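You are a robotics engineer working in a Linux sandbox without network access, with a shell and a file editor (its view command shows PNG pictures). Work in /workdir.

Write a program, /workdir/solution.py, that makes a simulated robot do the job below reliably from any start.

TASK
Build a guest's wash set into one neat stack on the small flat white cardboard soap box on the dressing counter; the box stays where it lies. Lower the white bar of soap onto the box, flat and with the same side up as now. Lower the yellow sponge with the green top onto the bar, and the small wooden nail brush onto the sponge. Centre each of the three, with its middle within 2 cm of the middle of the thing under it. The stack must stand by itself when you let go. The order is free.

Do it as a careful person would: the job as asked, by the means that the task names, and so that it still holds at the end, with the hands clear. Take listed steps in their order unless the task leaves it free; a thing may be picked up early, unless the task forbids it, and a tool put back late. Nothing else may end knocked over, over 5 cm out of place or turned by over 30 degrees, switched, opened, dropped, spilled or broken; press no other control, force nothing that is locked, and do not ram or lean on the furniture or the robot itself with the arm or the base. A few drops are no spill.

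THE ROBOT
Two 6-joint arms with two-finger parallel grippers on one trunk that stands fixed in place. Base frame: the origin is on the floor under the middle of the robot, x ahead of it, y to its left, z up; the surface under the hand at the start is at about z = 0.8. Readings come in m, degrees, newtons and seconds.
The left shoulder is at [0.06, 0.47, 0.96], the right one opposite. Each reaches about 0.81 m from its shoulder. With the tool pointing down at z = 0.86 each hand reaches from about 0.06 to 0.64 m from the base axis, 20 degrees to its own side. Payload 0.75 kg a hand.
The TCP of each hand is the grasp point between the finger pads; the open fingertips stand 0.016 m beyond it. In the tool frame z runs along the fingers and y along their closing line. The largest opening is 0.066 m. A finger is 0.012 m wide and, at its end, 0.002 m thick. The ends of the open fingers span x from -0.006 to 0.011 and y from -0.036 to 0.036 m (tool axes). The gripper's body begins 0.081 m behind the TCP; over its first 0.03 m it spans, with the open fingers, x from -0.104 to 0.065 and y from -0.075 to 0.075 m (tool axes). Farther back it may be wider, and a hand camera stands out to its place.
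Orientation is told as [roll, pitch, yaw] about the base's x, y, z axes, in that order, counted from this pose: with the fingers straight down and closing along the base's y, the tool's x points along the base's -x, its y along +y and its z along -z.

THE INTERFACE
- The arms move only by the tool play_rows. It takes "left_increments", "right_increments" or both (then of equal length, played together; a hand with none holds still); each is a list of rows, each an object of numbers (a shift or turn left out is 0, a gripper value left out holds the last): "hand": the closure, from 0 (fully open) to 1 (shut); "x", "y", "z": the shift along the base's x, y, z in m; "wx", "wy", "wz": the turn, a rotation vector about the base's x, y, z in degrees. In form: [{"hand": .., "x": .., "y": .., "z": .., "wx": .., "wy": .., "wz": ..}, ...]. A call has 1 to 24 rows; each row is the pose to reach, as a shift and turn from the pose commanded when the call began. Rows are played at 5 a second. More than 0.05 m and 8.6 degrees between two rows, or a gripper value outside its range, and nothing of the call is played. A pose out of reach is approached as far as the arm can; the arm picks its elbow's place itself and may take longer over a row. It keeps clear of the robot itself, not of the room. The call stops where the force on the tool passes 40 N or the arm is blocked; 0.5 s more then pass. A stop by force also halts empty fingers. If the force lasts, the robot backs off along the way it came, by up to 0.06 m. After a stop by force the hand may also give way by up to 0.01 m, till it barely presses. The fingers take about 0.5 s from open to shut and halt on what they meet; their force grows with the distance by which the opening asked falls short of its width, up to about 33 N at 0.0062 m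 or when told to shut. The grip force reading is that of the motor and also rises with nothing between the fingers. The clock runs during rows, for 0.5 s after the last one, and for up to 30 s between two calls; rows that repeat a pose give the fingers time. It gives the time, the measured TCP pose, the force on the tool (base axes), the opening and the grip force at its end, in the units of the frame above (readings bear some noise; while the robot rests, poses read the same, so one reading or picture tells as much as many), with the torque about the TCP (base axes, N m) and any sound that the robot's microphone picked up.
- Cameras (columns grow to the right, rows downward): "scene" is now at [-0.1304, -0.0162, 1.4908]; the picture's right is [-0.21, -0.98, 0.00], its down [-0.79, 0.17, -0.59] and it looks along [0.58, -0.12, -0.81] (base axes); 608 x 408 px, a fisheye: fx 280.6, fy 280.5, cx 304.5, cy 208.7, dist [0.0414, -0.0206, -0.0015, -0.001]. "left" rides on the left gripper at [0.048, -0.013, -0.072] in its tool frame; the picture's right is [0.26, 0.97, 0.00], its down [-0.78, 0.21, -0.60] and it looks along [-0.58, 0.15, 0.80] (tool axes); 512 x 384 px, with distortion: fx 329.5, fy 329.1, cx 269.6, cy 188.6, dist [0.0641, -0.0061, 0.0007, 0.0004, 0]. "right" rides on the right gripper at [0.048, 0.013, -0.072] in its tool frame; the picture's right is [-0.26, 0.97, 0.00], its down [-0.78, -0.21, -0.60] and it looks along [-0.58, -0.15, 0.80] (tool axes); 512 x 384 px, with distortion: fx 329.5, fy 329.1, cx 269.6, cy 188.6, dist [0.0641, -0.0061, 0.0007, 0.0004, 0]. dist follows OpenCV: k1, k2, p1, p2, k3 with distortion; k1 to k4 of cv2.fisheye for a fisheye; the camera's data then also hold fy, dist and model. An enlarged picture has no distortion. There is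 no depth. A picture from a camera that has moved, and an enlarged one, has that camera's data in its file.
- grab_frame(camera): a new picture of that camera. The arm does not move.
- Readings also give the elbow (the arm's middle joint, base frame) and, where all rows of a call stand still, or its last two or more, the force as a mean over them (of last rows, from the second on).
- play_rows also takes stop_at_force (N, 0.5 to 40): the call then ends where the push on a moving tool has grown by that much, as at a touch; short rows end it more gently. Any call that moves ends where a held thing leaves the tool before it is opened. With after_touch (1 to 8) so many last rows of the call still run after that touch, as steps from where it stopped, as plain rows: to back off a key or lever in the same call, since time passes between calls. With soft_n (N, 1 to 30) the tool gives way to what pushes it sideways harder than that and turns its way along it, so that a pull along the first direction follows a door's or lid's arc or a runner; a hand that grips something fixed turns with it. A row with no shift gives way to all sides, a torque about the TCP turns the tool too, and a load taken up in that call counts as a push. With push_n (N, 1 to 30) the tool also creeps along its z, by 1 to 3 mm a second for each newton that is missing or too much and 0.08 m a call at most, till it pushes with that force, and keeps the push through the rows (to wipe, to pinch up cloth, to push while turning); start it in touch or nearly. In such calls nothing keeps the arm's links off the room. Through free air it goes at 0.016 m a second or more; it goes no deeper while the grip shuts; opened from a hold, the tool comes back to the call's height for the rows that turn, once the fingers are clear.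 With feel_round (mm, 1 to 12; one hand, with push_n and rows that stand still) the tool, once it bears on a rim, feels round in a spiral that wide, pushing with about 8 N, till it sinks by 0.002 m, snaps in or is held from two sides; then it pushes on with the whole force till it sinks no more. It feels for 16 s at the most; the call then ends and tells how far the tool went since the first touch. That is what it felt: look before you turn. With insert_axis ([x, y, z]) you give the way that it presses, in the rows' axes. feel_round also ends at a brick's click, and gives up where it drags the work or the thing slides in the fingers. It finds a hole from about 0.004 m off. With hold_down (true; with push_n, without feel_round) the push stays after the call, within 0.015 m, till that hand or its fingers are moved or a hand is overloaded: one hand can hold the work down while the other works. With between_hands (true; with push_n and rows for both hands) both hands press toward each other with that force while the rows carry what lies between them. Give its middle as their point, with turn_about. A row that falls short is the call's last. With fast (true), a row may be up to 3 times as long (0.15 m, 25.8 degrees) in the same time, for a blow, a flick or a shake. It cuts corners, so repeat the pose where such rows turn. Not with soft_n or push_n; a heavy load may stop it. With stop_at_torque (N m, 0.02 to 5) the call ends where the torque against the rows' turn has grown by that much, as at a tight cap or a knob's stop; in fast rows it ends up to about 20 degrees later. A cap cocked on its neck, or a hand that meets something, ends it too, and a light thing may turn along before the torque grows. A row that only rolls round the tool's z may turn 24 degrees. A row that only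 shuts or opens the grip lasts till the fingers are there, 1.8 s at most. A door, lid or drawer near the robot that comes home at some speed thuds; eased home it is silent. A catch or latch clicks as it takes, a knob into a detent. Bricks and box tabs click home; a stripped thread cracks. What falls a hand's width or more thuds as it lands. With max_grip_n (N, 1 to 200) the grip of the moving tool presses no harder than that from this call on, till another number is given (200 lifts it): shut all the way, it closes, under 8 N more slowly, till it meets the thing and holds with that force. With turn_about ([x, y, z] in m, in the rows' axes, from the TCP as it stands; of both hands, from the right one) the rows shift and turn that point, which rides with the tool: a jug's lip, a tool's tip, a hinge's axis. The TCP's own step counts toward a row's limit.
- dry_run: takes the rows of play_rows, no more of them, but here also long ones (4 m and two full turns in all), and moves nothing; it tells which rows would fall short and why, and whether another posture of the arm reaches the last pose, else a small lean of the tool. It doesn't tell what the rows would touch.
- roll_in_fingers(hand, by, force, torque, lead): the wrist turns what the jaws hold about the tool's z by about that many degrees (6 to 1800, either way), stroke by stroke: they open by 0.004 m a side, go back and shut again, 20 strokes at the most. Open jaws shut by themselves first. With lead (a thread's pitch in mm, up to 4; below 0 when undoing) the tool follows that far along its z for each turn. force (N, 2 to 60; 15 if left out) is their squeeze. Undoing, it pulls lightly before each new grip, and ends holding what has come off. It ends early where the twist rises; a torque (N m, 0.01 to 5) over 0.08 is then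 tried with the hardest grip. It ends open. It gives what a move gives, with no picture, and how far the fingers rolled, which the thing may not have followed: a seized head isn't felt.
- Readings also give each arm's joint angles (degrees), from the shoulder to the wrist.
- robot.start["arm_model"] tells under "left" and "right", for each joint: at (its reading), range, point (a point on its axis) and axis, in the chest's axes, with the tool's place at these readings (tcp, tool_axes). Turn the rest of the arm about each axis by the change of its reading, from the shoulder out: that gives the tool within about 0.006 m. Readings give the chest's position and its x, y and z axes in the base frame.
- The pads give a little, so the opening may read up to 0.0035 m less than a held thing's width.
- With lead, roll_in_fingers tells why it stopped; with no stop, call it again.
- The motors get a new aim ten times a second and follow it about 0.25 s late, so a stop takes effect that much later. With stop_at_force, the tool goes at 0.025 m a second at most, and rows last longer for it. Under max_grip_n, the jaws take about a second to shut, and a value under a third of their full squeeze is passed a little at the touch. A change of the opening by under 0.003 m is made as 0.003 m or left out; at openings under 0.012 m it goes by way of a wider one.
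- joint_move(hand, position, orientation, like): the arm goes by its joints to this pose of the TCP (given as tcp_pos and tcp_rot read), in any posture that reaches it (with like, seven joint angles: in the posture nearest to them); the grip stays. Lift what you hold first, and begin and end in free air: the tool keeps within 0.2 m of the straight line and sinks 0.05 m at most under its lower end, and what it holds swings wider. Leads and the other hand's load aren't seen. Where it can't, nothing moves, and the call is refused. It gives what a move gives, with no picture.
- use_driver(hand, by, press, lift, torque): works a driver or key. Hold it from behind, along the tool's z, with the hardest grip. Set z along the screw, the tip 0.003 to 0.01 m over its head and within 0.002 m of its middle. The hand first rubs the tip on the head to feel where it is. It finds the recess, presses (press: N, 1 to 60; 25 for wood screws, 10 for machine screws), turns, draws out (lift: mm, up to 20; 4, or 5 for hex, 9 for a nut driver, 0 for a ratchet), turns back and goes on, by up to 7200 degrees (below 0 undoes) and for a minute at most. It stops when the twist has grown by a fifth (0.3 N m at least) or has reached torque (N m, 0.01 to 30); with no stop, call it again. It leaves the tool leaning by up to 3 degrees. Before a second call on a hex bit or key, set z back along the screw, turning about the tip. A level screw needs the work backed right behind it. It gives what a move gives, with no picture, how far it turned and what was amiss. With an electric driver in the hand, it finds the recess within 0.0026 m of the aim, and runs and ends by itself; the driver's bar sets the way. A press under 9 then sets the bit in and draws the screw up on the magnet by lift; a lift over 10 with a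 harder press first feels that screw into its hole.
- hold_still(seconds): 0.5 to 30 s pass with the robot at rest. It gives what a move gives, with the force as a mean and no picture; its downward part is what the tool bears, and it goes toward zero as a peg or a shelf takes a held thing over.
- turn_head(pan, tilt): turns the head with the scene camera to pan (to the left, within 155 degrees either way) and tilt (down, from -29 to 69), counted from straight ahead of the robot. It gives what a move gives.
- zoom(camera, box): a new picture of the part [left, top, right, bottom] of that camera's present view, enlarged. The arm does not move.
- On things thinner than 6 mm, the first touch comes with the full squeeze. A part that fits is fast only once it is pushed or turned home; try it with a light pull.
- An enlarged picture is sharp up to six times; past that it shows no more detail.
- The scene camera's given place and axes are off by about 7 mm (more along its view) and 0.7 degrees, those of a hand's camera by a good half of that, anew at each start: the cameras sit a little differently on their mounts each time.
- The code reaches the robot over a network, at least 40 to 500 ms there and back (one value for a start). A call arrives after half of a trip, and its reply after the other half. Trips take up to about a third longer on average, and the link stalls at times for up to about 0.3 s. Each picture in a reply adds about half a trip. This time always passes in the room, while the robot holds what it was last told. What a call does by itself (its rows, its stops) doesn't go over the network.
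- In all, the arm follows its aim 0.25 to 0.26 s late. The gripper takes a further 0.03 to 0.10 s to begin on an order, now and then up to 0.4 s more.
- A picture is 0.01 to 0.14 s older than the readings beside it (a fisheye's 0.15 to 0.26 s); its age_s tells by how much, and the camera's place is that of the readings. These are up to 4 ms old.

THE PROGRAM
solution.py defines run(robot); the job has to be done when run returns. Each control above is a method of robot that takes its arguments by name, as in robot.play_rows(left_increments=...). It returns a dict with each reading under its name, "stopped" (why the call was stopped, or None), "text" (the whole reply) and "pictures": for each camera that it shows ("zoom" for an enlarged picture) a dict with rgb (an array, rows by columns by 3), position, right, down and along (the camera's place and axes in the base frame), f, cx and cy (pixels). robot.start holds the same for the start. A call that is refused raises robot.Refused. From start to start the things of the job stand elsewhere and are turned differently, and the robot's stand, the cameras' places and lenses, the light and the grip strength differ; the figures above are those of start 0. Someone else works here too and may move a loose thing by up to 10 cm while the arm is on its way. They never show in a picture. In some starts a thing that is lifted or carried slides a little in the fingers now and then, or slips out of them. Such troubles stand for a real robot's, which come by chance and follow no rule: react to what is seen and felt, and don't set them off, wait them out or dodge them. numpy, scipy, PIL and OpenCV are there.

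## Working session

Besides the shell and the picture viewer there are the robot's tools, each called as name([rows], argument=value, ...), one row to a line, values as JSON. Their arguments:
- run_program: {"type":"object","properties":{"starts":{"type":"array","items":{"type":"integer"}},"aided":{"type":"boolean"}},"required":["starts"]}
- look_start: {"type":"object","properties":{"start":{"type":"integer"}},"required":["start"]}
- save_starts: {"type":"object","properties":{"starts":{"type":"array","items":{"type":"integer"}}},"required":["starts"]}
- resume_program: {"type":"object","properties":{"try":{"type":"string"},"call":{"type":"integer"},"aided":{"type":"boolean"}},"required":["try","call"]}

Start 0 reads:
clock: 0.0
left_tcp_pos: [0.3337, 0.2529, 1.0757]
left_tcp_rot: [0.4, 0.4, -0.1]
left_ft_force: [-0.4, 1.1, 0.4]
left_moment: [0.0, 0.04, 0.0]
left_gripper_width: 0.0659
left_grip_force: 0.0
left_joint angles: [38.5, -1.5, 0.0, 88.8, 0.0, 93.3, 38.3]
left_elbow: [0.1008, 0.438, 1.2609]
right_tcp_pos: [0.2828, -0.0651, 1.0442]
right_tcp_rot: [-0.7, 0.4, 0.1]
right_ft_force: [-0.2, 0.3, 0.5]
right_moment: [-0.05, 0.03, -0.02]
right_gripper_width: 0.0659
right_grip_force: 0.1
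right_joint angles: [61.2, 21.7, 0.0, 63.1, 0.0, 96.0, 61.1]
right_elbow: [0.14, -0.3248, 1.217]
chest position: [0.0, 0.0001, 0.96]
chest axes: [[1.0, -0.0002, 0.0], [0.0002, 1.0, 0.0], [0.0, 0.0, 1.0]]
head pan, tilt: [-12.0, 53.6]
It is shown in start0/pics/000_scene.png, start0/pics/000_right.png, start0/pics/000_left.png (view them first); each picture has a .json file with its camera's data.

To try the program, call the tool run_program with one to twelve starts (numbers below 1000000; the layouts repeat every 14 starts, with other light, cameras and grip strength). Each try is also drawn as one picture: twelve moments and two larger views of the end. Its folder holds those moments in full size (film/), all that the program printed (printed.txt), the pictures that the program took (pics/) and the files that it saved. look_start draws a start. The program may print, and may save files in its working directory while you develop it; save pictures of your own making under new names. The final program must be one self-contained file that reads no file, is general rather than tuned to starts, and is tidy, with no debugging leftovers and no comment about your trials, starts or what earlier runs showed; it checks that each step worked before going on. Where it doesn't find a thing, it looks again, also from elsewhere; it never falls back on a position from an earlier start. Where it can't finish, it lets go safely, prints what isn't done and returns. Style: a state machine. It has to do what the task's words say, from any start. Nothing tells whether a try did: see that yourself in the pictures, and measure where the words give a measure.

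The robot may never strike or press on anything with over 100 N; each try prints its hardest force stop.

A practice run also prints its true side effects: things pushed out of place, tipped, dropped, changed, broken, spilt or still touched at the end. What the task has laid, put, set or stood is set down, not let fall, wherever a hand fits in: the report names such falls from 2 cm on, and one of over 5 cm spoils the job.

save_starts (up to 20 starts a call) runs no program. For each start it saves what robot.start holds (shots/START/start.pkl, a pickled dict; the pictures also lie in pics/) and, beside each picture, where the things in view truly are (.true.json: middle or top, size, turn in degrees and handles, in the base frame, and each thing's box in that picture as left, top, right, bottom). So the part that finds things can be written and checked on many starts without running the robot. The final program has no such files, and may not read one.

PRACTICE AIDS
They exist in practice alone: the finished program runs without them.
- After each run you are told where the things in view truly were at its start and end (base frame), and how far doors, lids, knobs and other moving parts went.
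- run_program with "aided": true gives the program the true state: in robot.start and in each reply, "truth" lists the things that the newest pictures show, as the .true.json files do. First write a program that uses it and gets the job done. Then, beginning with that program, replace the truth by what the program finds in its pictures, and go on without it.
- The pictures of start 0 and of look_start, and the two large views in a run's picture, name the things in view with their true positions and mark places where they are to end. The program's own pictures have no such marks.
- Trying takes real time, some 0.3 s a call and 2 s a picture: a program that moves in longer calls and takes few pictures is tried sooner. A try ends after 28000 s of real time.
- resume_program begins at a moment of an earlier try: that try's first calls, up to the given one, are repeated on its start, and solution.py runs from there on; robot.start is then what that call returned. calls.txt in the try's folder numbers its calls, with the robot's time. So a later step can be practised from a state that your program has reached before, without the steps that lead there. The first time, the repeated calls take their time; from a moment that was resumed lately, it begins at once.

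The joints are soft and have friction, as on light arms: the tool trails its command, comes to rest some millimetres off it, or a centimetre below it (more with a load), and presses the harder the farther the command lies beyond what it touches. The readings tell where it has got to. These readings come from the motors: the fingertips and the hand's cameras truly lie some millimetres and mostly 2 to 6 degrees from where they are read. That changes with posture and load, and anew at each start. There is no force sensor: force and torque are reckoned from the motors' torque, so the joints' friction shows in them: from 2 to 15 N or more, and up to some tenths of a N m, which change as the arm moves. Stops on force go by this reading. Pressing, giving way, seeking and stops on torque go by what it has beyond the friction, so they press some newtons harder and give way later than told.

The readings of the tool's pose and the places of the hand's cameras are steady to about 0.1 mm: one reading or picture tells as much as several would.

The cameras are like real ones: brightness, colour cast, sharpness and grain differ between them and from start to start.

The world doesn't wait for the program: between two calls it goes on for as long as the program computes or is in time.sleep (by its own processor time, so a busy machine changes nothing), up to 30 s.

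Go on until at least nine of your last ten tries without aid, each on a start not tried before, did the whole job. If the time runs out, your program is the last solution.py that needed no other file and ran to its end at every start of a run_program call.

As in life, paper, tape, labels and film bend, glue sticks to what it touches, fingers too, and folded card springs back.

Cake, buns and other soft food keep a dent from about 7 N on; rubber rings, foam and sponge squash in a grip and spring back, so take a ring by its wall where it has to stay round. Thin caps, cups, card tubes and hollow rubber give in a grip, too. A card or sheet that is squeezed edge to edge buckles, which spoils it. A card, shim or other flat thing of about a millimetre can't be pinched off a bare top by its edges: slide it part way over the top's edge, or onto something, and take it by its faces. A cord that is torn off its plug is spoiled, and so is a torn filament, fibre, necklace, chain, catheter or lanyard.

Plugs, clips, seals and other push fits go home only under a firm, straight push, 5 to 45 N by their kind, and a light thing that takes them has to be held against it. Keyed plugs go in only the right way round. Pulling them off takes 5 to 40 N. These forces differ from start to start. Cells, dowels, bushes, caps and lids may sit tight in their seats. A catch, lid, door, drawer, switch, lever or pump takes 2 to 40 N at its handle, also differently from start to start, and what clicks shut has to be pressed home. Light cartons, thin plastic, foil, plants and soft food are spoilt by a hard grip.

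```bash
cd /workdir; ls -laR . | head -50; cat start0/pics/*.json
```

```text
.:
total 16
drwxr-xr-x  4 agent agent 4096 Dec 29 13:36 .
drwxr-xr-x 22 root  root  4096 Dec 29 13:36 ..
drwxr-xr-x  2 agent agent 4096 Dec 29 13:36 pics
drwxr-xr-x  3 agent agent 4096 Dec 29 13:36 start0

./pics:
total 8
drwxr-xr-x 2 agent agent 4096 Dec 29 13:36 .
drwxr-xr-x 4 agent agent 4096 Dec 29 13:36 ..

./start0:
total 12
drwxr-xr-x 3 agent agent 4096 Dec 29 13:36 .
drwxr-xr-x 4 agent agent 4096 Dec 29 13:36 ..
drwxr-xr-x 2 agent agent 4096 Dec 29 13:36 pics

./start0/pics:
total 888
drwxr-xr-x 2 agent agent   4096 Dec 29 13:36 .
drwxr-xr-x 3 agent agent   4096 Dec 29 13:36 ..
-rw-r--r-- 1 agent agent    276 Jan  1  1970 000_left.json
-rw-r--r-- 1 agent agent 227041 Jan  1  1970 000_left.png
-rw-r--r-- 1 agent agent    279 Jan  1  1970 000_right.json
-rw-r--r-- 1 agent agent 254640 Jan  1  1970 000_right.png
-rw-r--r-- 1 agent agent    276 Jan  1  1970 000_scene.json
-rw-r--r-- 1 agent agent 397480 Jan  1  1970 000_scene.png
{"position": [0.2861, 0.2398, 1.1479], "right": [-0.2543, 0.9671, 0.0072], "down": [0.7801, 0.2008, 0.5926], "along": [0.5717, 0.1563, -0.8055], "f": 329.5, "cx": 269.6, "cy": 188.6, "fy": 329.1, "dist": [0.0641, -0.0061, 0.0007, 0.0004, 0], "model": "radial", "age_s": 0.026}{"position": [0.2356, -0.0506, 1.1163], "right": [0.2549, 0.9669, -0.0142], "down": [0.7798, -0.1968, 0.5943], "along": [0.5718, -0.1626, -0.8041], "f": 329.5, "cx": 269.6, "cy": 188.6, "fy": 329.1, "dist": [0.0641, -0.0061, 0.0007, 0.0004, 0], "model": "radial", "age_s": 0.048}{"position": [-0.1304, -0.0162, 1.4908], "right": [-0.2074, -0.9783, 0.0], "down": [-0.7876, 0.167, -0.5931], "along": [0.5802, -0.123, -0.8051], "f": 280.6, "cx": 304.5, "cy": 208.7, "fy": 280.5, "dist": [0.0414, -0.0206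, -0.0015, -0.001], "model": "fisheye", "age_s": 0.176}
```

View /workdir/start0/pics/000_scene.png

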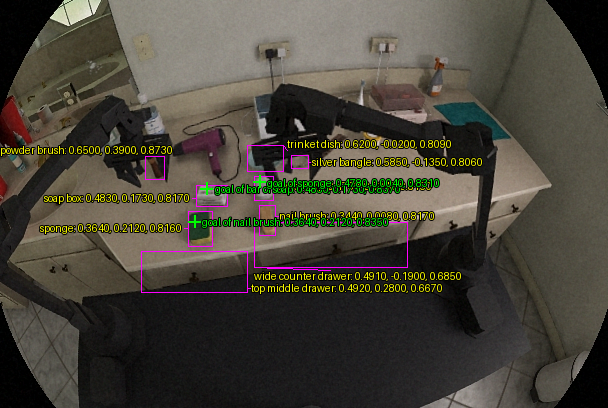

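View /workdir/start0/pics/000_right.png

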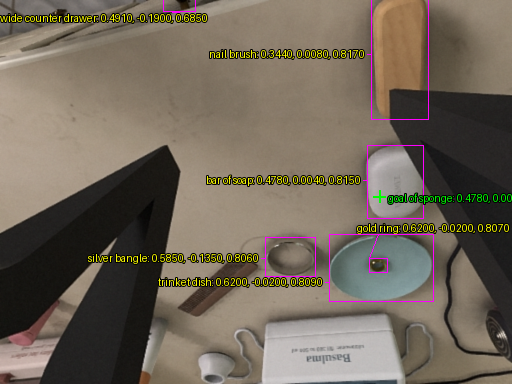

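View /workdir/start0/pics/000_left.png

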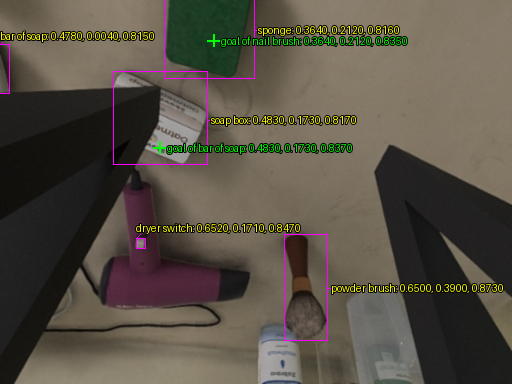

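save_starts(starts=[0,1,2,3,4,5,6,7,8,9,10,11,12,13,14,15,16,17,18,19])

```text
shots/0: start.pkl, pics/000_scene.true.json, pics/000_right.true.json, pics/000_left.true.json
shots/1: start.pkl, pics/000_scene.true.json, pics/000_right.true.json, pics/000_left.true.json
shots/2: start.pkl, pics/000_scene.true.json, pics/000_right.true.json, pics/000_left.true.json
shots/3: start.pkl, pics/000_scene.true.json, pics/000_right.true.json, pics/000_left.true.json
shots/4: start.pkl, pics/000_scene.true.json, pics/000_right.true.json, pics/000_left.true.json
shots/5: start.pkl, pics/000_scene.true.json, pics/000_right.true.json, pics/000_left.true.json
shots/6: start.pkl, pics/000_scene.true.json, pics/000_right.true.json, pics/000_left.true.json
shots/7: start.pkl, pics/000_scene.true.json, pics/000_right.true.json, pics/000_left.true.json
shots/8: start.pkl, pics/000_scene.true.json, pics/000_right.true.json, pics/000_left.true.json
shots/9: start.pkl, pics/000_scene.true.json, pics/000_right.true.json, pics/000_left.true.json
shots/10: start.pkl, pics/000_scene.true.json, pics/000_right.true.json, pics/000_left.true.json
shots/11: start.pkl, pics/000_scene.true.json, pics/000_right.true.json, pics/000_left.true.json
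shots/12: start.pkl, pics/000_scene.true.json, pics/000_right.true.json, pics/000_left.true.json
shots/13: start.pkl, pics/000_scene.true.json, pics/000_right.true.json, pics/000_left.true.json
shots/14: start.pkl, pics/000_scene.true.json, pics/000_right.true.json, pics/000_left.true.json
shots/15: start.pkl, pics/000_scene.true.json, pics/000_right.true.json, pics/000_left.true.json
shots/16: start.pkl, pics/000_scene.true.json, pics/000_right.true.json, pics/000_left.true.json
shots/17: start.pkl, pics/000_scene.true.json, pics/000_right.true.json, pics/000_left.true.json
shots/18: start.pkl, pics/000_scene.true.json, pics/000_right.true.json, pics/000_left.true.json
shots/19: start.pkl, pics/000_scene.true.json, pics/000_right.true.json, pics/000_left.true.json
```

```bash
cd /workdir; ls -R shots | head -40; nproc; free -g; python3 -c "import cv2,scipy,numpy,sys;print(cv2.__version__,scipy.__version__,numpy.__version__,sys.version)"; pip list 2>/dev/null
```

```text
shots:
0
1
10
11
12
13
14
15
16
17
18
19
2
3
4
5
6
7
8
9

shots/0:
pics
start.pkl

shots/0/pics:
000_left.json
000_left.png
000_left.true.json
000_right.json
000_right.png
000_right.true.json
000_scene.json
000_scene.png
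000_scene.true.json

shots/1:
pics
start.pkl
2
               total        used        free      shared  buff/cache   available
Mem:               3           0           3           0           0           3
Swap:              0           0           0
4.12.0 1.16.1 2.3.5 3.13.15 (main, Aug  5 2026, 12:25:43) [GCC 15.3.0]
```

```bash
cd /workdir; python3 -c "
import json,pickle
for i in range(20):
    s=pickle.load(open(f'shots/{i}/start.pkl','rb'))
    t=json.load(open(f'shots/{i}/pics/000_scene.true.json'))
    print(i,s['left_tcp_pos'],s['right_tcp_pos'],s['head pan, tilt'],s['pictures']['scene']['position'], s['chest position'])
    t=t if isinstance(t,list) else t.get('things',t)
    for o in t:
        print('    ',{k:v for k,v in o.items()}) if i<1 or any(w in o.get('name','') for w in ['soap','sponge','nail']) else None
"
```

```text
0 [0.3337, 0.2529, 1.0757] [0.2828, -0.0651, 1.0442] [-12.0, 53.6] [-0.1304 -0.0162  1.4908] [0.0, 0.0001, 0.96]
     {'name': 'bar of soap', 'centre': [0.478, 0.004, 0.815], 'size': [0.087, 0.057, 0.03], 'yaw': 0.0, 'tilt': 0, 'foot_top_z': [0.8, 0.83], 'box': [254, 176, 273, 200]}
     {'name': 'soap box', 'centre': [0.483, 0.173, 0.817], 'size': [0.092, 0.062, 0.034], 'yaw': -104.0, 'tilt': 0, 'foot_top_z': [0.8, 0.834], 'box': [196, 185, 227, 206]}
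     {'name': 'sponge', 'centre': [0.364, 0.212, 0.816], 'corners': [[0.409, 0.182, 0.829], [0.409, 0.242, 0.803], [0.319, 0.242, 0.803], [0.319, 0.182, 0.803]], 'top_z': 0.832, 'box': [188, 211, 212, 246]}
     {'name': 'nail brush', 'centre': [0.344, 0.008, 0.817], 'size': [0.095, 0.036, 0.034], 'yaw': 0.0, 'tilt': 0, 'foot_top_z': [0.8, 0.834], 'box': [259, 205, 275, 235]}
     {'name': 'silver bangle', 'centre': [0.585, -0.135, 0.806], 'size': [0.07, 0.07, 0.012], 'yaw': -90.0, 'tilt': 0, 'foot_top_z': [0.8, 0.812], 'box': [291, 155, 308, 168]}
     {'name': 'powder brush', 'centre': [0.65, 0.39, 0.873], 'size': [0.048, 0.048, 0.146], 'yaw': -90.0, 'tilt': 0, 'foot_top_z': [0.8, 0.946], 'box': [145, 156, 164, 179]}
     {'name': 'dryer switch', 'centre': [0.652, 0.171, 0.847], 'handles': [[0.652, 0.171, 0.848]], 'moves': 'slides', 'axis': [1.0, 0.0, 0.0], 'now': -0.0, 'shut_open': [0.0, 0.014]}
     {'name': 'gold ring', 'centre': [0.62, -0.02, 0.807], 'size': [0.024, 0.024, 0.007], 'yaw': -90.0, 'tilt': 0, 'foot_top_z': [0.804, 0.811]}
     {'name': 'trinket dish', 'centre': [0.62, -0.02, 0.809], 'size': [0.132, 0.129, 0.019], 'yaw': -90.0, 'tilt': 0, 'foot_top_z': [0.8, 0.819], 'box': [247, 145, 283, 171]}
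     {'name': 'wide counter drawer', 'centre': [0.491, -0.19, 0.685], 'handles': [[0.259, -0.19, 0.701]], 'moves': 'slides', 'axis': [-1.0, 0.0, 0.0], 'now': 0.0, 'shut_open': [0.0, 0.41], 'box': [254, 222, 407, 267]}
     {'name': 'top middle drawer', 'centre': [0.492, 0.28, 0.667], 'handles': [[0.259, 0.28, 0.684]], 'moves': 'slides', 'axis': [-1.0, 0.0, 0.0], 'now': 0.0, 'shut_open': [0.0, 0.41], 'box': [141, 251, 247, 292]}
1 [0.4223, 0.3174, 1.0459] [0.2777, -0.0841, 1.0518] [19.1, 33.9] [-0.1168  0.0312  1.521 ] [0.0001, -0.0001, 0.9601]
     {'name': 'bar of soap', 'centre': [0.402, -0.04, 0.815], 'size': [0.087, 0.057, 0.03], 'yaw': 0.0, 'tilt': 0, 'foot_top_z': [0.8, 0.83], 'box': [372, 306, 393, 334]}
     {'name': 'soap box', 'centre': [0.489, 0.145, 0.817], 'size': [0.092, 0.062, 0.034], 'yaw': 80.0, 'tilt': 0, 'foot_top_z': [0.8, 0.834], 'box': [314, 272, 347, 300]}
     {'name': 'sponge', 'centre': [0.32, 0.25, 0.816], 'corners': [[0.365, 0.22, 0.829], [0.365, 0.28, 0.803], [0.275, 0.28, 0.803], [0.275, 0.22, 0.803]], 'top_z': 0.832, 'box': [265, 301, 297, 336]}
     {'name': 'nail brush', 'centre': [0.435, -0.107, 0.817], 'size': [0.095, 0.036, 0.034], 'yaw': 0.0, 'tilt': 0, 'foot_top_z': [0.8, 0.834], 'box': [397, 300, 413, 329]}
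2 [0.3532, 0.2247, 1.0059] [0.3405, -0.0966, 0.9846] [9.9, 59.3] [-0.1365  0.0124  1.4834] [-0.0, 0.0, 0.9601]
     {'name': 'bar of soap', 'centre': [0.404, -0.082, 0.815], 'size': [0.087, 0.057, 0.03], 'yaw': 0.0, 'tilt': 0, 'foot_top_z': [0.8, 0.83], 'box': [353, 164, 372, 190]}
     {'name': 'soap box', 'centre': [0.486, 0.136, 0.817], 'size': [0.092, 0.062, 0.034], 'yaw': 104.0, 'tilt': 0, 'foot_top_z': [0.8, 0.834], 'box': [283, 136, 312, 157]}
     {'name': 'sponge', 'centre': [0.326, 0.235, 0.816], 'corners': [[0.371, 0.205, 0.829], [0.371, 0.265, 0.803], [0.281, 0.265, 0.803], [0.281, 0.205, 0.803]], 'top_z': 0.832, 'box': [240, 165, 269, 199]}
     {'name': 'nail brush', 'centre': [0.416, -0.015, 0.817], 'size': [0.095, 0.036, 0.034], 'yaw': 0.0, 'tilt': 0, 'foot_top_z': [0.8, 0.834], 'box': [335, 155, 349, 183]}
3 [0.2765, 0.0869, 1.07] [0.3592, -0.2142, 1.0567] [26.7, 66.1] [-0.1511  0.0282  1.4754] [0.0, -0.0, 0.9601]
     {'name': 'bar of soap', 'centre': [0.497, -0.085, 0.815], 'size': [0.087, 0.057, 0.03], 'yaw': 0.0, 'tilt': 0, 'foot_top_z': [0.8, 0.83], 'box': [414, 130, 436, 157]}
     {'name': 'soap box', 'centre': [0.433, 0.138, 0.817], 'size': [0.092, 0.062, 0.034], 'yaw': -76.0, 'tilt': 0, 'foot_top_z': [0.8, 0.834], 'box': [336, 115, 370, 142]}
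     {'name': 'sponge', 'centre': [0.404, 0.03, 0.816], 'corners': [[0.449, 0.0, 0.829], [0.449, 0.06, 0.803], [0.359, 0.06, 0.803], [0.359, 0.0, 0.803]], 'top_z': 0.832, 'box': [367, 131, 399, 167]}
     {'name': 'nail brush', 'centre': [0.363, -0.12, 0.817], 'size': [0.095, 0.036, 0.034], 'yaw': 0.0, 'tilt': 0, 'foot_top_z': [0.8, 0.834], 'box': [417, 164, 437, 196]}
4 [0.386, 0.2589, 1.0661] [0.3429, -0.085, 0.9841] [7.9, 46.7] [-0.1222  0.0117  1.5007] [0.0001, 0.0, 0.9602]
     {'name': 'bar of soap', 'centre': [0.518, 0.018, 0.815], 'size': [0.087, 0.057, 0.03], 'yaw': 0.0, 'tilt': 0, 'foot_top_z': [0.8, 0.83], 'box': [320, 200, 338, 223]}
     {'name': 'soap box', 'centre': [0.507, 0.116, 0.817], 'size': [0.092, 0.062, 0.034], 'yaw': 149.0, 'tilt': 0, 'foot_top_z': [0.8, 0.834], 'box': [283, 196, 313, 224]}
     {'name': 'sponge', 'centre': [0.467, 0.239, 0.816], 'corners': [[0.512, 0.209, 0.829], [0.512, 0.269, 0.803], [0.422, 0.269, 0.803], [0.422, 0.209, 0.803]], 'top_z': 0.832, 'box': [247, 201, 273, 229]}
     {'name': 'nail brush', 'centre': [0.416, -0.106, 0.817], 'size': [0.095, 0.036, 0.034], 'yaw': 0.0, 'tilt': 0, 'foot_top_z': [0.8, 0.834], 'box': [360, 224, 372, 252]}
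5 [0.3128, 0.1668, 1.0955] [0.3456, -0.0747, 0.9816] [-22.0, 63.4] [-0.1455 -0.0249  1.4785] [-0.0001, 0.0001, 0.9599]
     {'name': 'bar of soap', 'centre': [0.437, -0.055, 0.815], 'size': [0.087, 0.057, 0.03], 'yaw': 0.0, 'tilt': 0, 'foot_top_z': [0.8, 0.83], 'box': [233, 130, 255, 156]}
     {'name': 'soap box', 'centre': [0.497, 0.147, 0.817], 'size': [0.092, 0.062, 0.034], 'yaw': 102.0, 'tilt': 0, 'foot_top_z': [0.8, 0.834], 'box': [163, 134, 197, 164]}
     {'name': 'sponge', 'centre': [0.361, 0.099, 0.816], 'corners': [[0.406, 0.069, 0.829], [0.406, 0.129, 0.803], [0.316, 0.129, 0.803], [0.316, 0.069, 0.803]], 'top_z': 0.832, 'box': [186, 159, 215, 195]}
     {'name': 'nail brush', 'centre': [0.368, 0.029, 0.817], 'size': [0.095, 0.036, 0.034], 'yaw': 0.0, 'tilt': 0, 'foot_top_z': [0.8, 0.834], 'box': [212, 151, 232, 182]}
6 [0.3313, 0.1247, 0.9845] [0.3232, -0.1453, 1.0336] [21.9, 58.9] [-0.1401  0.027   1.4838] [-0.0002, -0.0001, 0.96]
     {'name': 'bar of soap', 'centre': [0.448, -0.116, 0.815], 'size': [0.087, 0.057, 0.03], 'yaw': 0.0, 'tilt': 0, 'foot_top_z': [0.8, 0.83], 'box': [407, 176, 427, 201]}
     {'name': 'soap box', 'centre': [0.478, 0.097, 0.817], 'size': [0.092, 0.062, 0.034], 'yaw': 5.0, 'tilt': 0, 'foot_top_z': [0.8, 0.834], 'box': [344, 144, 368, 175]}
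     {'name': 'sponge', 'centre': [0.358, 0.15, 0.816], 'corners': [[0.403, 0.12, 0.829], [0.403, 0.18, 0.803], [0.313, 0.18, 0.803], [0.313, 0.12, 0.803]], 'top_z': 0.832, 'box': [313, 164, 344, 199]}
     {'name': 'nail brush', 'centre': [0.34, -0.056, 0.817], 'size': [0.095, 0.036, 0.034], 'yaw': 0.0, 'tilt': 0, 'foot_top_z': [0.8, 0.834], 'box': [384, 193, 402, 225]}
7 [0.3006, 0.1879, 1.1043] [0.3443, -0.0805, 0.9845] [40.5, 57.1] [-0.1505  0.0483  1.4861] [-0.0001, 0.0001, 0.9601]
     {'name': 'bar of soap', 'centre': [0.498, 0.005, 0.815], 'size': [0.087, 0.057, 0.03], 'yaw': 0.0, 'tilt': 0, 'foot_top_z': [0.8, 0.83], 'box': [438, 193, 460, 217]}
     {'name': 'soap box', 'centre': [0.416, 0.115, 0.817], 'size': [0.092, 0.062, 0.034], 'yaw': 166.0, 'tilt': 0, 'foot_top_z': [0.8, 0.834], 'box': [391, 185, 426, 219]}
     {'name': 'sponge', 'centre': [0.429, 0.208, 0.816], 'corners': [[0.474, 0.178, 0.829], [0.474, 0.238, 0.803], [0.384, 0.238, 0.803], [0.384, 0.178, 0.803]], 'top_z': 0.832, 'box': [369, 166, 402, 200]}
     {'name': 'nail brush', 'centre': [0.321, 0.028, 0.817], 'size': [0.095, 0.036, 0.034], 'yaw': 0.0, 'tilt': 0, 'foot_top_z': [0.8, 0.834], 'box': [407, 224, 432, 255]}
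8 [0.3991, 0.2505, 1.0399] [0.3456, -0.0774, 1.0282] [2.1, 57.6] [-0.1333  0.0027  1.4856] [0.0, -0.0001, 0.96]
     {'name': 'bar of soap', 'centre': [0.493, -0.02, 0.815], 'size': [0.087, 0.057, 0.03], 'yaw': 0.0, 'tilt': 0, 'foot_top_z': [0.8, 0.83], 'box': [307, 141, 325, 164]}
     {'name': 'soap box', 'centre': [0.5, 0.11, 0.817], 'size': [0.092, 0.062, 0.034], 'yaw': -90.0, 'tilt': 0, 'foot_top_z': [0.8, 0.834], 'box': [262, 140, 291, 160]}
     {'name': 'sponge', 'centre': [0.409, 0.195, 0.816], 'corners': [[0.454, 0.165, 0.829], [0.454, 0.225, 0.803], [0.364, 0.225, 0.803], [0.364, 0.165, 0.803]], 'top_z': 0.832, 'box': [233, 156, 259, 186]}
     {'name': 'nail brush', 'centre': [0.331, -0.007, 0.817], 'size': [0.095, 0.036, 0.034], 'yaw': 0.0, 'tilt': 0, 'foot_top_z': [0.8, 0.834], 'box': [304, 177, 317, 207]}
9 [0.3369, 0.2485, 1.0522] [0.3471, -0.0658, 0.9835] [-13.4, 55.8] [-0.1332 -0.0176  1.4879] [0.0001, -0.0, 0.9599]
     {'name': 'bar of soap', 'centre': [0.486, -0.106, 0.815], 'size': [0.087, 0.057, 0.03], 'yaw': 0.0, 'tilt': 0, 'foot_top_z': [0.8, 0.83], 'box': [273, 156, 293, 180]}
     {'name': 'soap box', 'centre': [0.412, 0.07, 0.817], 'size': [0.092, 0.062, 0.034], 'yaw': -169.0, 'tilt': 0, 'foot_top_z': [0.8, 0.834], 'box': [218, 179, 244, 211]}
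     {'name': 'sponge', 'centre': [0.39, 0.291, 0.816], 'corners': [[0.435, 0.261, 0.829], [0.435, 0.321, 0.803], [0.345, 0.321, 0.803], [0.345, 0.261, 0.803]], 'top_z': 0.832, 'box': [151, 198, 175, 231]}
     {'name': 'nail brush', 'centre': [0.361, 0.175, 0.817], 'size': [0.095, 0.036, 0.034], 'yaw': 0.0, 'tilt': 0, 'foot_top_z': [0.8, 0.834], 'box': [192, 199, 205, 228]}
10 [0.3071, 0.1774, 1.1062] [0.3397, -0.0981, 0.9844] [4.8, 68.8] [-0.1483  0.005   1.4726] [-0.0001, 0.0002, 0.9599]
     {'name': 'bar of soap', 'centre': [0.493, -0.039, 0.815], 'size': [0.087, 0.057, 0.03], 'yaw': 0.0, 'tilt': 0, 'foot_top_z': [0.8, 0.83], 'box': [322, 81, 340, 105]}
     {'name': 'soap box', 'centre': [0.359, 0.114, 0.817], 'size': [0.092, 0.062, 0.034], 'yaw': 176.0, 'tilt': 0, 'foot_top_z': [0.8, 0.834], 'box': [265, 106, 290, 138]}
     {'name': 'sponge', 'centre': [0.391, 0.261, 0.816], 'corners': [[0.436, 0.231, 0.829], [0.436, 0.291, 0.803], [0.346, 0.291, 0.803], [0.346, 0.231, 0.803]], 'top_z': 0.832, 'box': [216, 96, 245, 129]}
     {'name': 'nail brush', 'centre': [0.343, -0.051, 0.817], 'size': [0.095, 0.036, 0.034], 'yaw': 0.0, 'tilt': 0, 'foot_top_z': [0.8, 0.834], 'box': [327, 114, 342, 145]}
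11 [0.3735, 0.2608, 1.076] [0.2808, -0.0742, 1.0602] [-8.7, 40.1] [-0.1169 -0.0138  1.5109] [-0.0001, 0.0001, 0.9601]
     {'name': 'bar of soap', 'centre': [0.399, -0.025, 0.815], 'size': [0.087, 0.057, 0.03], 'yaw': 0.0, 'tilt': 0, 'foot_top_z': [0.8, 0.83], 'box': [274, 260, 295, 287]}
     {'name': 'soap box', 'centre': [0.465, 0.119, 0.817], 'size': [0.092, 0.062, 0.034], 'yaw': 172.0, 'tilt': 0, 'foot_top_z': [0.8, 0.834], 'box': [225, 247, 250, 276]}
     {'name': 'sponge', 'centre': [0.353, 0.139, 0.816], 'corners': [[0.398, 0.109, 0.829], [0.398, 0.169, 0.803], [0.308, 0.169, 0.803], [0.308, 0.109, 0.803]], 'top_z': 0.832, 'box': [217, 273, 243, 309]}
     {'name': 'nail brush', 'centre': [0.475, 0.047, 0.817], 'size': [0.095, 0.036, 0.034], 'yaw': 0.0, 'tilt': 0, 'foot_top_z': [0.8, 0.834], 'box': [254, 243, 266, 269]}
12 [0.3559, 0.2203, 1.0172] [0.345, -0.0796, 1.0213] [22.9, 68.8] [-0.1527  0.0229  1.4726] [0.0, -0.0, 0.9601]
     {'name': 'bar of soap', 'centre': [0.415, 0.026, 0.815], 'size': [0.087, 0.057, 0.03], 'yaw': 0.0, 'tilt': 0, 'foot_top_z': [0.8, 0.83], 'box': [358, 115, 382, 141]}
     {'name': 'soap box', 'centre': [0.533, 0.174, 0.817], 'size': [0.092, 0.062, 0.034], 'yaw': -120.0, 'tilt': 0, 'foot_top_z': [0.8, 0.834], 'box': [321, 74, 353, 102]}
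     {'name': 'sponge', 'centre': [0.408, 0.171, 0.816], 'corners': [[0.453, 0.141, 0.829], [0.453, 0.201, 0.803], [0.363, 0.201, 0.803], [0.363, 0.141, 0.803]], 'top_z': 0.832, 'box': [309, 98, 340, 131]}
     {'name': 'nail brush', 'centre': [0.429, -0.072, 0.817], 'size': [0.095, 0.036, 0.034], 'yaw': 0.0, 'tilt': 0, 'foot_top_z': [0.8, 0.834], 'box': [392, 120, 412, 150]}
13 [0.3776, 0.2774, 1.0898] [0.3435, -0.0833, 1.0114] [32.6, 50.4] [-0.1382  0.0441  1.4952] [-0.0001, -0.0001, 0.9601]
     {'name': 'bar of soap', 'centre': [0.497, -0.058, 0.815], 'size': [0.087, 0.057, 0.03], 'yaw': 0.0, 'tilt': 0, 'foot_top_z': [0.8, 0.83], 'box': [433, 217, 454, 242]}
     {'name': 'soap box', 'centre': [0.478, 0.134, 0.817], 'size': [0.092, 0.062, 0.034], 'yaw': 95.0, 'tilt': 0, 'foot_top_z': [0.8, 0.834], 'box': [371, 194, 404, 222]}
     {'name': 'sponge', 'centre': [0.314, 0.242, 0.816], 'corners': [[0.359, 0.212, 0.829], [0.359, 0.272, 0.803], [0.269, 0.272, 0.803], [0.269, 0.212, 0.803]], 'top_z': 0.832, 'box': [316, 211, 350, 247]}
     {'name': 'nail brush', 'centre': [0.386, -0.03, 0.817], 'size': [0.095, 0.036, 0.034], 'yaw': 0.0, 'tilt': 0, 'foot_top_z': [0.8, 0.834], 'box': [416, 236, 436, 267]}
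14 [0.3029, 0.1847, 1.0909] [0.3429, -0.0879, 1.01] [22.1, 42.7] [-0.1245  0.0336  1.5068] [-0.0002, 0.0002, 0.9601]
     {'name': 'bar of soap', 'centre': [0.478, 0.004, 0.815], 'size': [0.087, 0.057, 0.03], 'yaw': 0.0, 'tilt': 0, 'foot_top_z': [0.8, 0.83], 'box': [376, 241, 396, 265]}
     {'name': 'soap box', 'centre': [0.483, 0.173, 0.817], 'size': [0.092, 0.062, 0.034], 'yaw': -104.0, 'tilt': 0, 'foot_top_z': [0.8, 0.834], 'box': [320, 223, 352, 252]}
     {'name': 'sponge', 'centre': [0.364, 0.212, 0.816], 'corners': [[0.409, 0.182, 0.829], [0.409, 0.242, 0.803], [0.319, 0.242, 0.803], [0.319, 0.182, 0.803]], 'top_z': 0.832, 'box': [297, 244, 327, 279]}
     {'name': 'nail brush', 'centre': [0.344, 0.008, 0.817], 'size': [0.095, 0.036, 0.034], 'yaw': 0.0, 'tilt': 0, 'foot_top_z': [0.8, 0.834], 'box': [366, 270, 385, 302]}
15 [0.3022, 0.1851, 1.1002] [0.2806, -0.0748, 1.0586] [28.9, 65.9] [-0.1519  0.0305  1.4756] [0.0002, 0.0002, 0.9601]
     {'name': 'bar of soap', 'centre': [0.402, -0.04, 0.815], 'size': [0.087, 0.057, 0.03], 'yaw': 0.0, 'tilt': 0, 'foot_top_z': [0.8, 0.83], 'box': [403, 148, 426, 175]}
     {'name': 'soap box', 'centre': [0.489, 0.145, 0.817], 'size': [0.092, 0.062, 0.034], 'yaw': 80.0, 'tilt': 0, 'foot_top_z': [0.8, 0.834], 'box': [352, 103, 387, 133]}
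     {'name': 'sponge', 'centre': [0.32, 0.25, 0.816], 'corners': [[0.365, 0.22, 0.829], [0.365, 0.28, 0.803], [0.275, 0.28, 0.803], [0.275, 0.22, 0.803]], 'top_z': 0.832, 'box': [299, 123, 332, 158]}
     {'name': 'nail brush', 'centre': [0.435, -0.107, 0.817], 'size': [0.095, 0.036, 0.034], 'yaw': 0.0, 'tilt': 0, 'foot_top_z': [0.8, 0.834], 'box': [428, 148, 447, 177]}
16 [0.3609, 0.2644, 1.0914] [0.35, -0.0517, 0.9838] [18.2, 62.9] [-0.1433  0.0209  1.479 ] [0.0001, -0.0, 0.96]
     {'name': 'bar of soap', 'centre': [0.404, -0.082, 0.815], 'size': [0.087, 0.057, 0.03], 'yaw': 0.0, 'tilt': 0, 'foot_top_z': [0.8, 0.83], 'box': [380, 158, 401, 185]}
     {'name': 'soap box', 'centre': [0.486, 0.136, 0.817], 'size': [0.092, 0.062, 0.034], 'yaw': 104.0, 'tilt': 0, 'foot_top_z': [0.8, 0.834], 'box': [314, 123, 344, 145]}
     {'name': 'sponge', 'centre': [0.326, 0.235, 0.816], 'corners': [[0.371, 0.205, 0.829], [0.371, 0.265, 0.803], [0.281, 0.265, 0.803], [0.281, 0.205, 0.803]], 'top_z': 0.832, 'box': [268, 147, 298, 181]}
     {'name': 'nail brush', 'centre': [0.416, -0.015, 0.817], 'size': [0.095, 0.036, 0.034], 'yaw': 0.0, 'tilt': 0, 'foot_top_z': [0.8, 0.834], 'box': [363, 147, 379, 176]}
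17 [0.3327, 0.1206, 0.9851] [0.3266, -0.1367, 1.0386] [31.8, 40.9] [-0.1301  0.0478  1.5097] [0.0001, 0.0, 0.9601]
     {'name': 'bar of soap', 'centre': [0.497, -0.085, 0.815], 'size': [0.087, 0.057, 0.03], 'yaw': 0.0, 'tilt': 0, 'foot_top_z': [0.8, 0.83], 'box': [435, 264, 456, 290]}
     {'name': 'soap box', 'centre': [0.433, 0.138, 0.817], 'size': [0.092, 0.062, 0.034], 'yaw': -76.0, 'tilt': 0, 'foot_top_z': [0.8, 0.834], 'box': [361, 250, 393, 277]}
     {'name': 'sponge', 'centre': [0.404, 0.03, 0.816], 'corners': [[0.449, 0.0, 0.829], [0.449, 0.06, 0.803], [0.359, 0.06, 0.803], [0.359, 0.0, 0.803]], 'top_z': 0.832, 'box': [390, 266, 421, 302]}
     {'name': 'nail brush', 'centre': [0.363, -0.12, 0.817], 'size': [0.095, 0.036, 0.034], 'yaw': 0.0, 'tilt': 0, 'foot_top_z': [0.8, 0.834], 'box': [438, 296, 458, 329]}
18 [0.3069, 0.1774, 1.0808] [0.3449, -0.0781, 1.0352] [7.9, 43.1] [-0.1191  0.0122  1.5061] [0.0001, 0.0, 0.9599]
     {'name': 'bar of soap', 'centre': [0.518, 0.018, 0.815], 'size': [0.087, 0.057, 0.03], 'yaw': 0.0, 'tilt': 0, 'foot_top_z': [0.8, 0.83], 'box': [318, 219, 336, 242]}
     {'name': 'soap box', 'centre': [0.507, 0.116, 0.817], 'size': [0.092, 0.062, 0.034], 'yaw': 149.0, 'tilt': 0, 'foot_top_z': [0.8, 0.834], 'box': [282, 215, 312, 244]}
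     {'name': 'sponge', 'centre': [0.467, 0.239, 0.816], 'corners': [[0.512, 0.209, 0.829], [0.512, 0.269, 0.803], [0.422, 0.269, 0.803], [0.422, 0.209, 0.803]], 'top_z': 0.832, 'box': [244, 220, 270, 249]}
     {'name': 'nail brush', 'centre': [0.416, -0.106, 0.817], 'size': [0.095, 0.036, 0.034], 'yaw': 0.0, 'tilt': 0, 'foot_top_z': [0.8, 0.834], 'box': [358, 244, 372, 272]}
19 [0.3021, 0.1856, 1.1107] [0.3434, -0.0849, 0.9817] [28.2, 59.3] [-0.1438  0.0338  1.4833] [-0.0, 0.0, 0.96]
     {'name': 'bar of soap', 'centre': [0.437, -0.055, 0.815], 'size': [0.087, 0.057, 0.03], 'yaw': 0.0, 'tilt': 0, 'foot_top_z': [0.8, 0.83], 'box': [407, 178, 429, 204]}
     {'name': 'soap box', 'centre': [0.497, 0.147, 0.817], 'size': [0.092, 0.062, 0.034], 'yaw': 102.0, 'tilt': 0, 'foot_top_z': [0.8, 0.834], 'box': [349, 140, 381, 165]}
     {'name': 'sponge', 'centre': [0.361, 0.099, 0.816], 'corners': [[0.406, 0.069, 0.829], [0.406, 0.129, 0.803], [0.316, 0.129, 0.803], [0.316, 0.069, 0.803]], 'top_z': 0.832, 'box': [347, 171, 379, 206]}
     {'name': 'nail brush', 'centre': [0.368, 0.029, 0.817], 'size': [0.095, 0.036, 0.034], 'yaw': 0.0, 'tilt': 0, 'foot_top_z': [0.8, 0.834], 'box': [377, 180, 397, 210]}
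```

```bash
cd /workdir; mkdir -p v; python3 -c "
import cv2,numpy as np
for name,rng in (('a',range(0,6)),('b',range(6,12)),('c',range(12,18))):
    rows=[]
    ims=[cv2.imread(f'shots/{i}/pics/000_scene.png') for i in rng]
    cv2.imwrite(f'v/scene_{name}.png',np.vstack([np.hstack(ims[:3]),np.hstack(ims[3:])]))
    ims=[cv2.imread(f'shots/{i}/pics/000_{c}.png') for i in rng for c in ('right','left')]
    cv2.imwrite(f'v/hand_{name}.png',np.vstack([np.hstack(ims[k:k+4]) for k in (0,4,8)]))
"
```

```text
(no output)
```

View /workdir/v/scene_a.png

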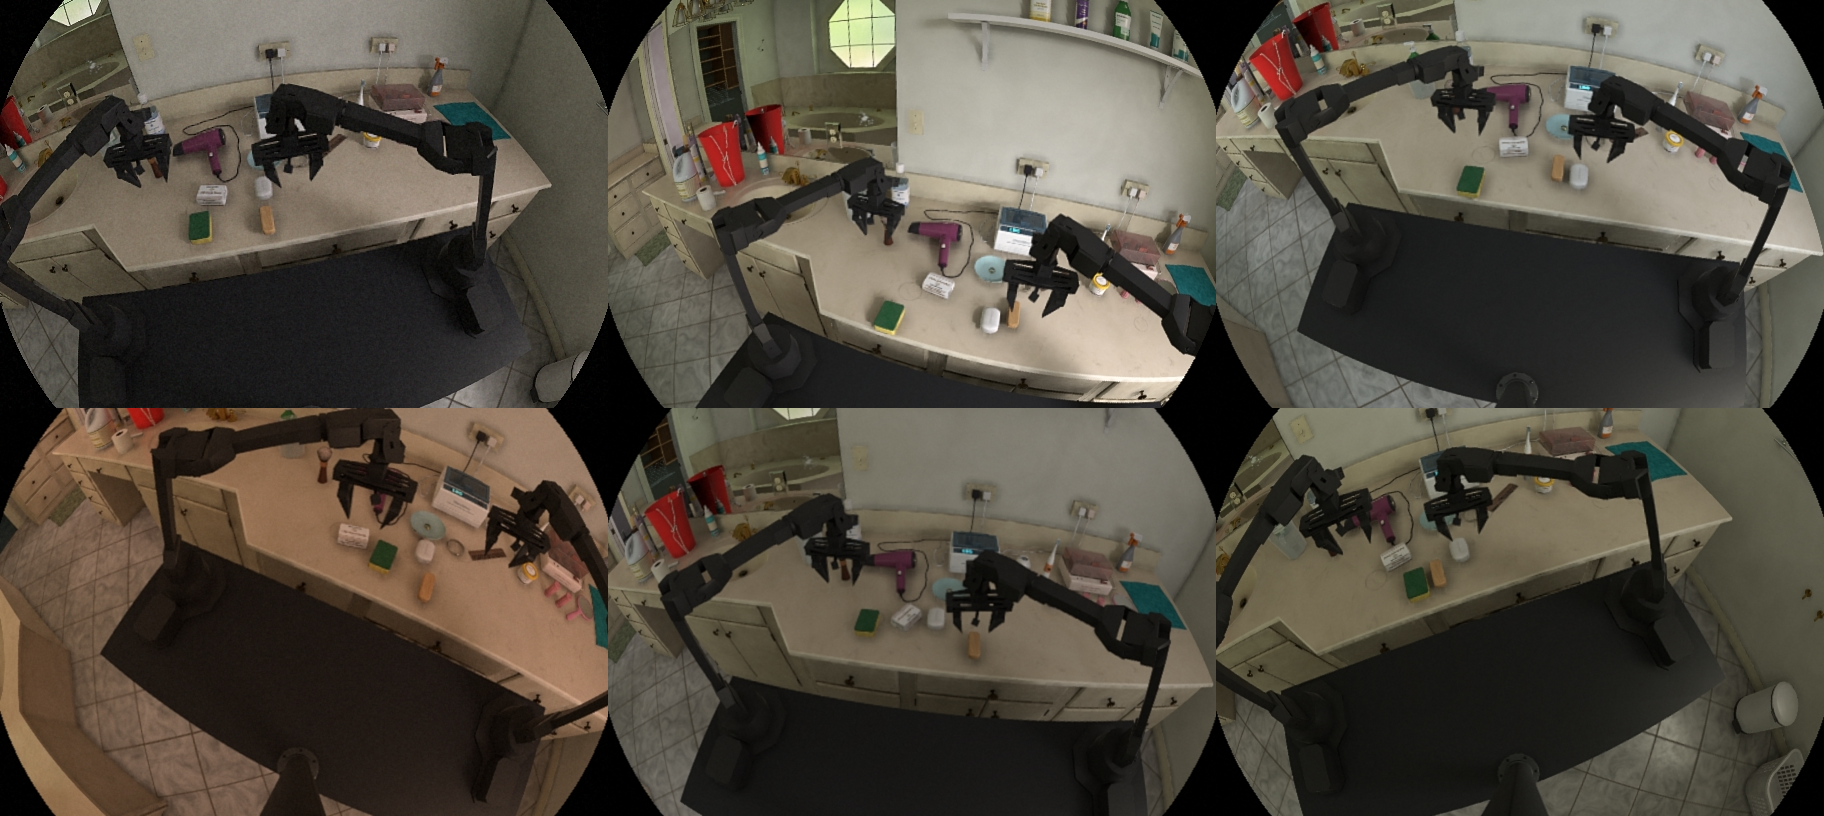

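View /workdir/v/hand_a.png

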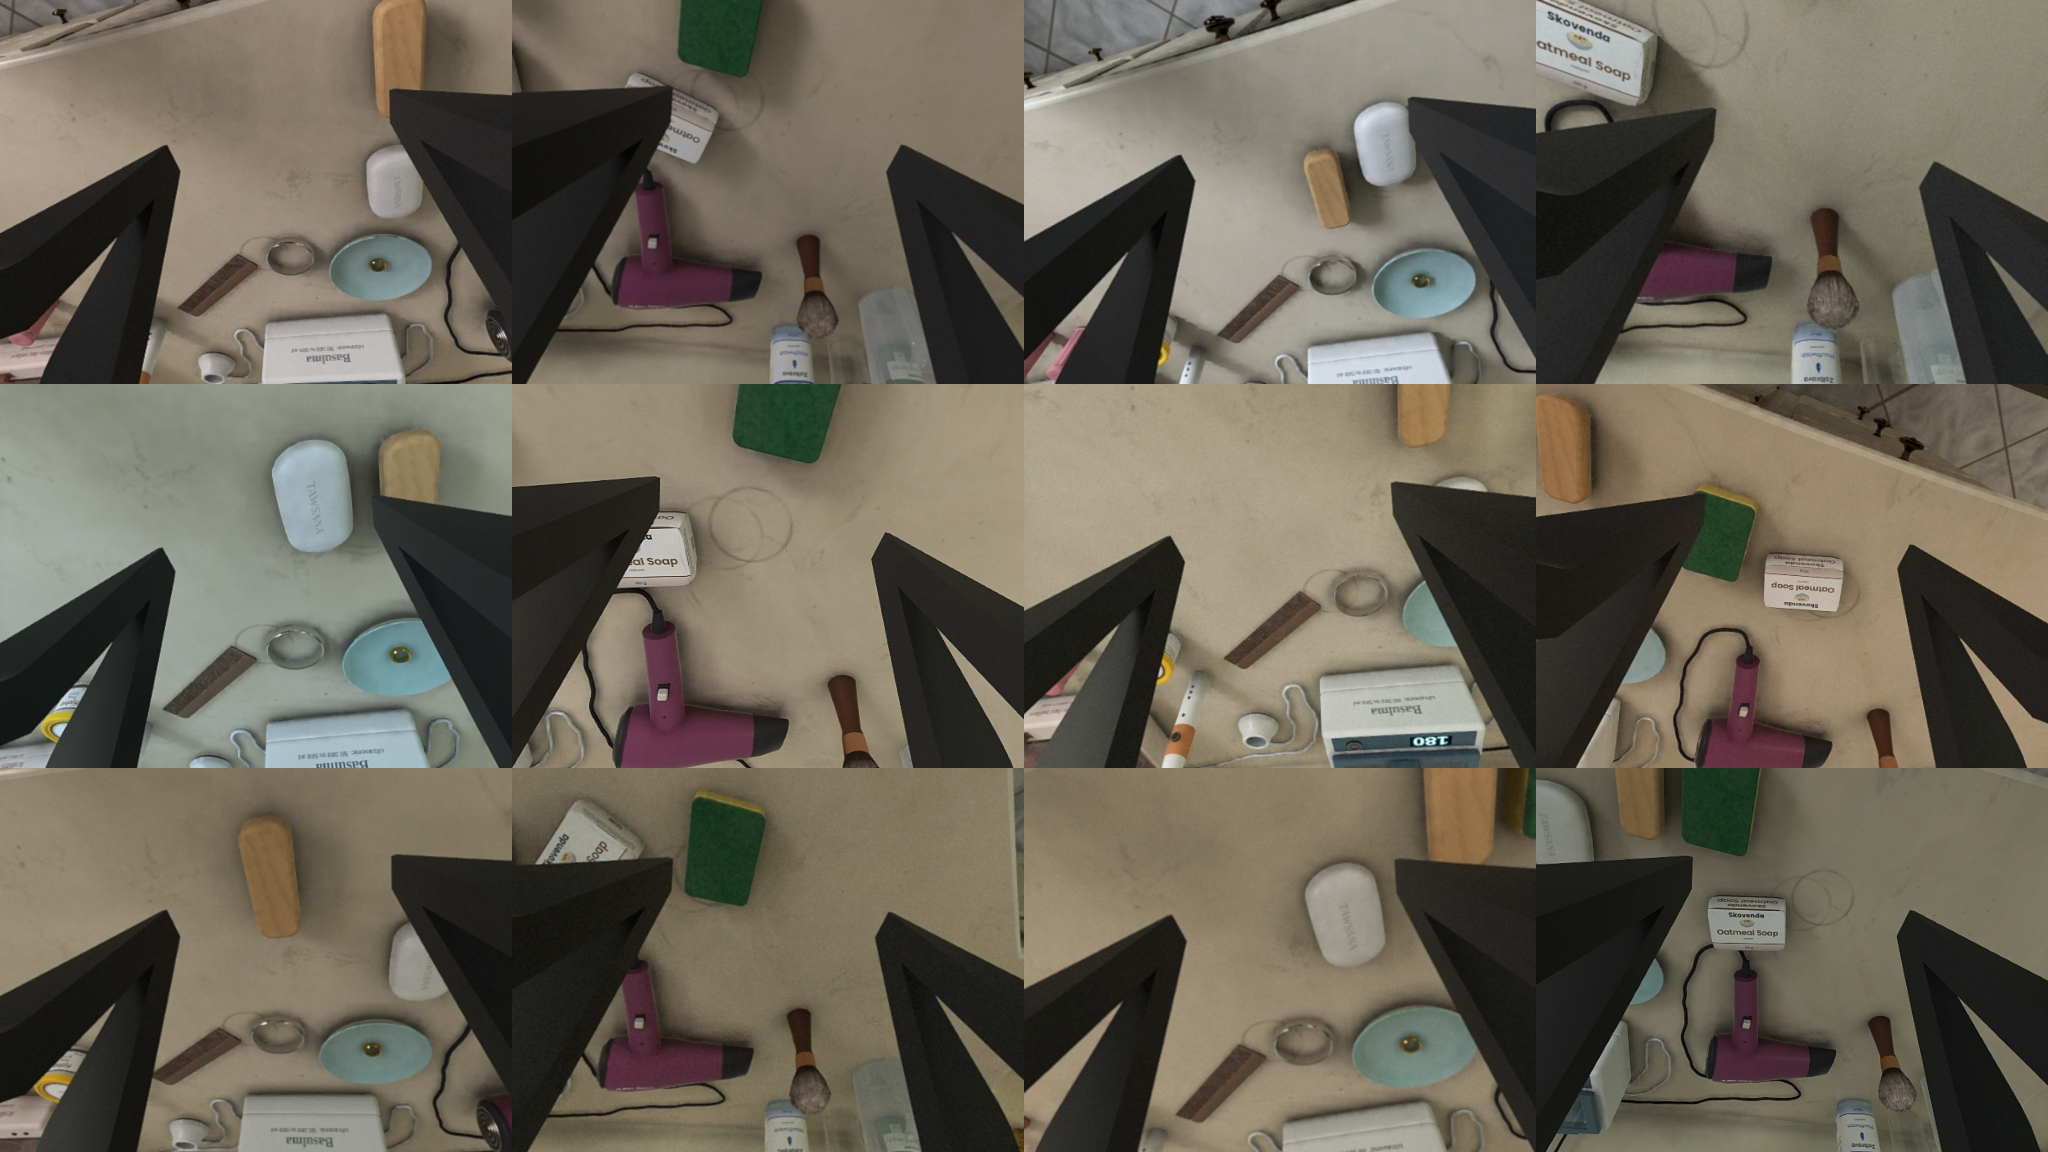

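```bash
cd /workdir; cat > lib0.py <<'EOF'
import numpy as np, pickle, cv2
from scipy.spatial.transform import Rotation as Rot
R0=np.diag([-1.,1,-1])
def rpy(r,p,y): return Rot.from_euler('xyz',[r,p,y],degrees=True).as_matrix()@R0
class Arm:
    def __init__(s,robot,side):
        s.r=robot; s.side=side; s.last=robot.start
        s.p,s.R=s.read()
    def read(s,rep=None):
        rep=rep or s.last
        return np.array(rep[s.side+'_tcp_pos']), rpy(*rep[s.side+'_tcp_rot'])
    def go(s,p,R=None,hand=None,step=0.04,hold=1,tag='',**kw):
        p=np.array(p,float); R=s.R if R is None else R
        d=p-s.p; w=Rot.from_matrix(R@s.R.T).as_rotvec(degrees=True)
        n=int(max(1,np.ceil(np.linalg.norm(d)/step),np.ceil(np.linalg.norm(w)/8)))
        if n+hold>24:
            s.go(s.p+d/2,Rot.from_rotvec(w/2,degrees=True).as_matrix()@s.R,hand,step,0,tag,**kw)
            return s.go(p,R,hand,step,hold,tag,**kw)
        rows=[]
        for k in list(range(1,n+1))+[n]*hold:
            f=k/n; row=dict(zip('x y z wx wy wz'.split(),map(float,np.r_[d*f,w*f])))
            if hand is not None: row['hand']=hand
            rows.append(row)
        rep=s.r.play_rows(**{s.side+'_increments':rows},**kw)
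        s.last=rep; s.p=p; s.R=R
        q,Q=s.read()
        print(tag,s.side,'t',rep['clock'],'cmd',p.round(4),'err mm',((q-p)*1000).round(1),'rot err',Rot.from_matrix(Q@R.T).as_rotvec(degrees=True).round(1),'F',rep[s.side+'_ft_force'],'w',rep[s.side+'_gripper_width'],rep['stopped'],list(rep.get('pictures',{})))
        return rep
EOF
cat > exp1.py <<'EOF'
def run(robot):
    L=Arm(robot,'left'); Rr=Arm(robot,'right')
    out={}
    r=robot.turn_head(pan=5,tilt=48); print(r['text']); print(list(r.get('pictures',{})))
    r=L.go([0.30,0.42,1.08],rpy(0,0,0)); print(r['text'])
    Rr.go([0.30,-0.42,1.08],rpy(0,0,0))
    out['scene']=robot.grab_frame(camera='scene'); print(out['scene']['text'])
    out['zoom']=robot.zoom(camera='scene',box=[190,130,420,290]); print(out['zoom']['text'])
    print({k:(v if k!='rgb' else v.shape) for k,v in out['zoom']['pictures']['zoom'].items()})
    robot.turn_head(pan=0,tilt=35)
    for i,(R,h) in enumerate([(rpy(0,0,0),0),(rpy(0,35,0),0),(rpy(0,35,0),1),(rpy(35,0,-90),0),(rpy(-35,0,90),0)]):
        Rr.go([0.25,-0.10,1.12],R,hand=h,hold=3)
        out['g%d'%i]=robot.zoom(camera='scene',box=[260,100,500,280])
    pickle.dump(out,open('out.pkl','wb'))
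EOF
cat lib0.py exp1.py > solution.py
```

```text
(no output)
```

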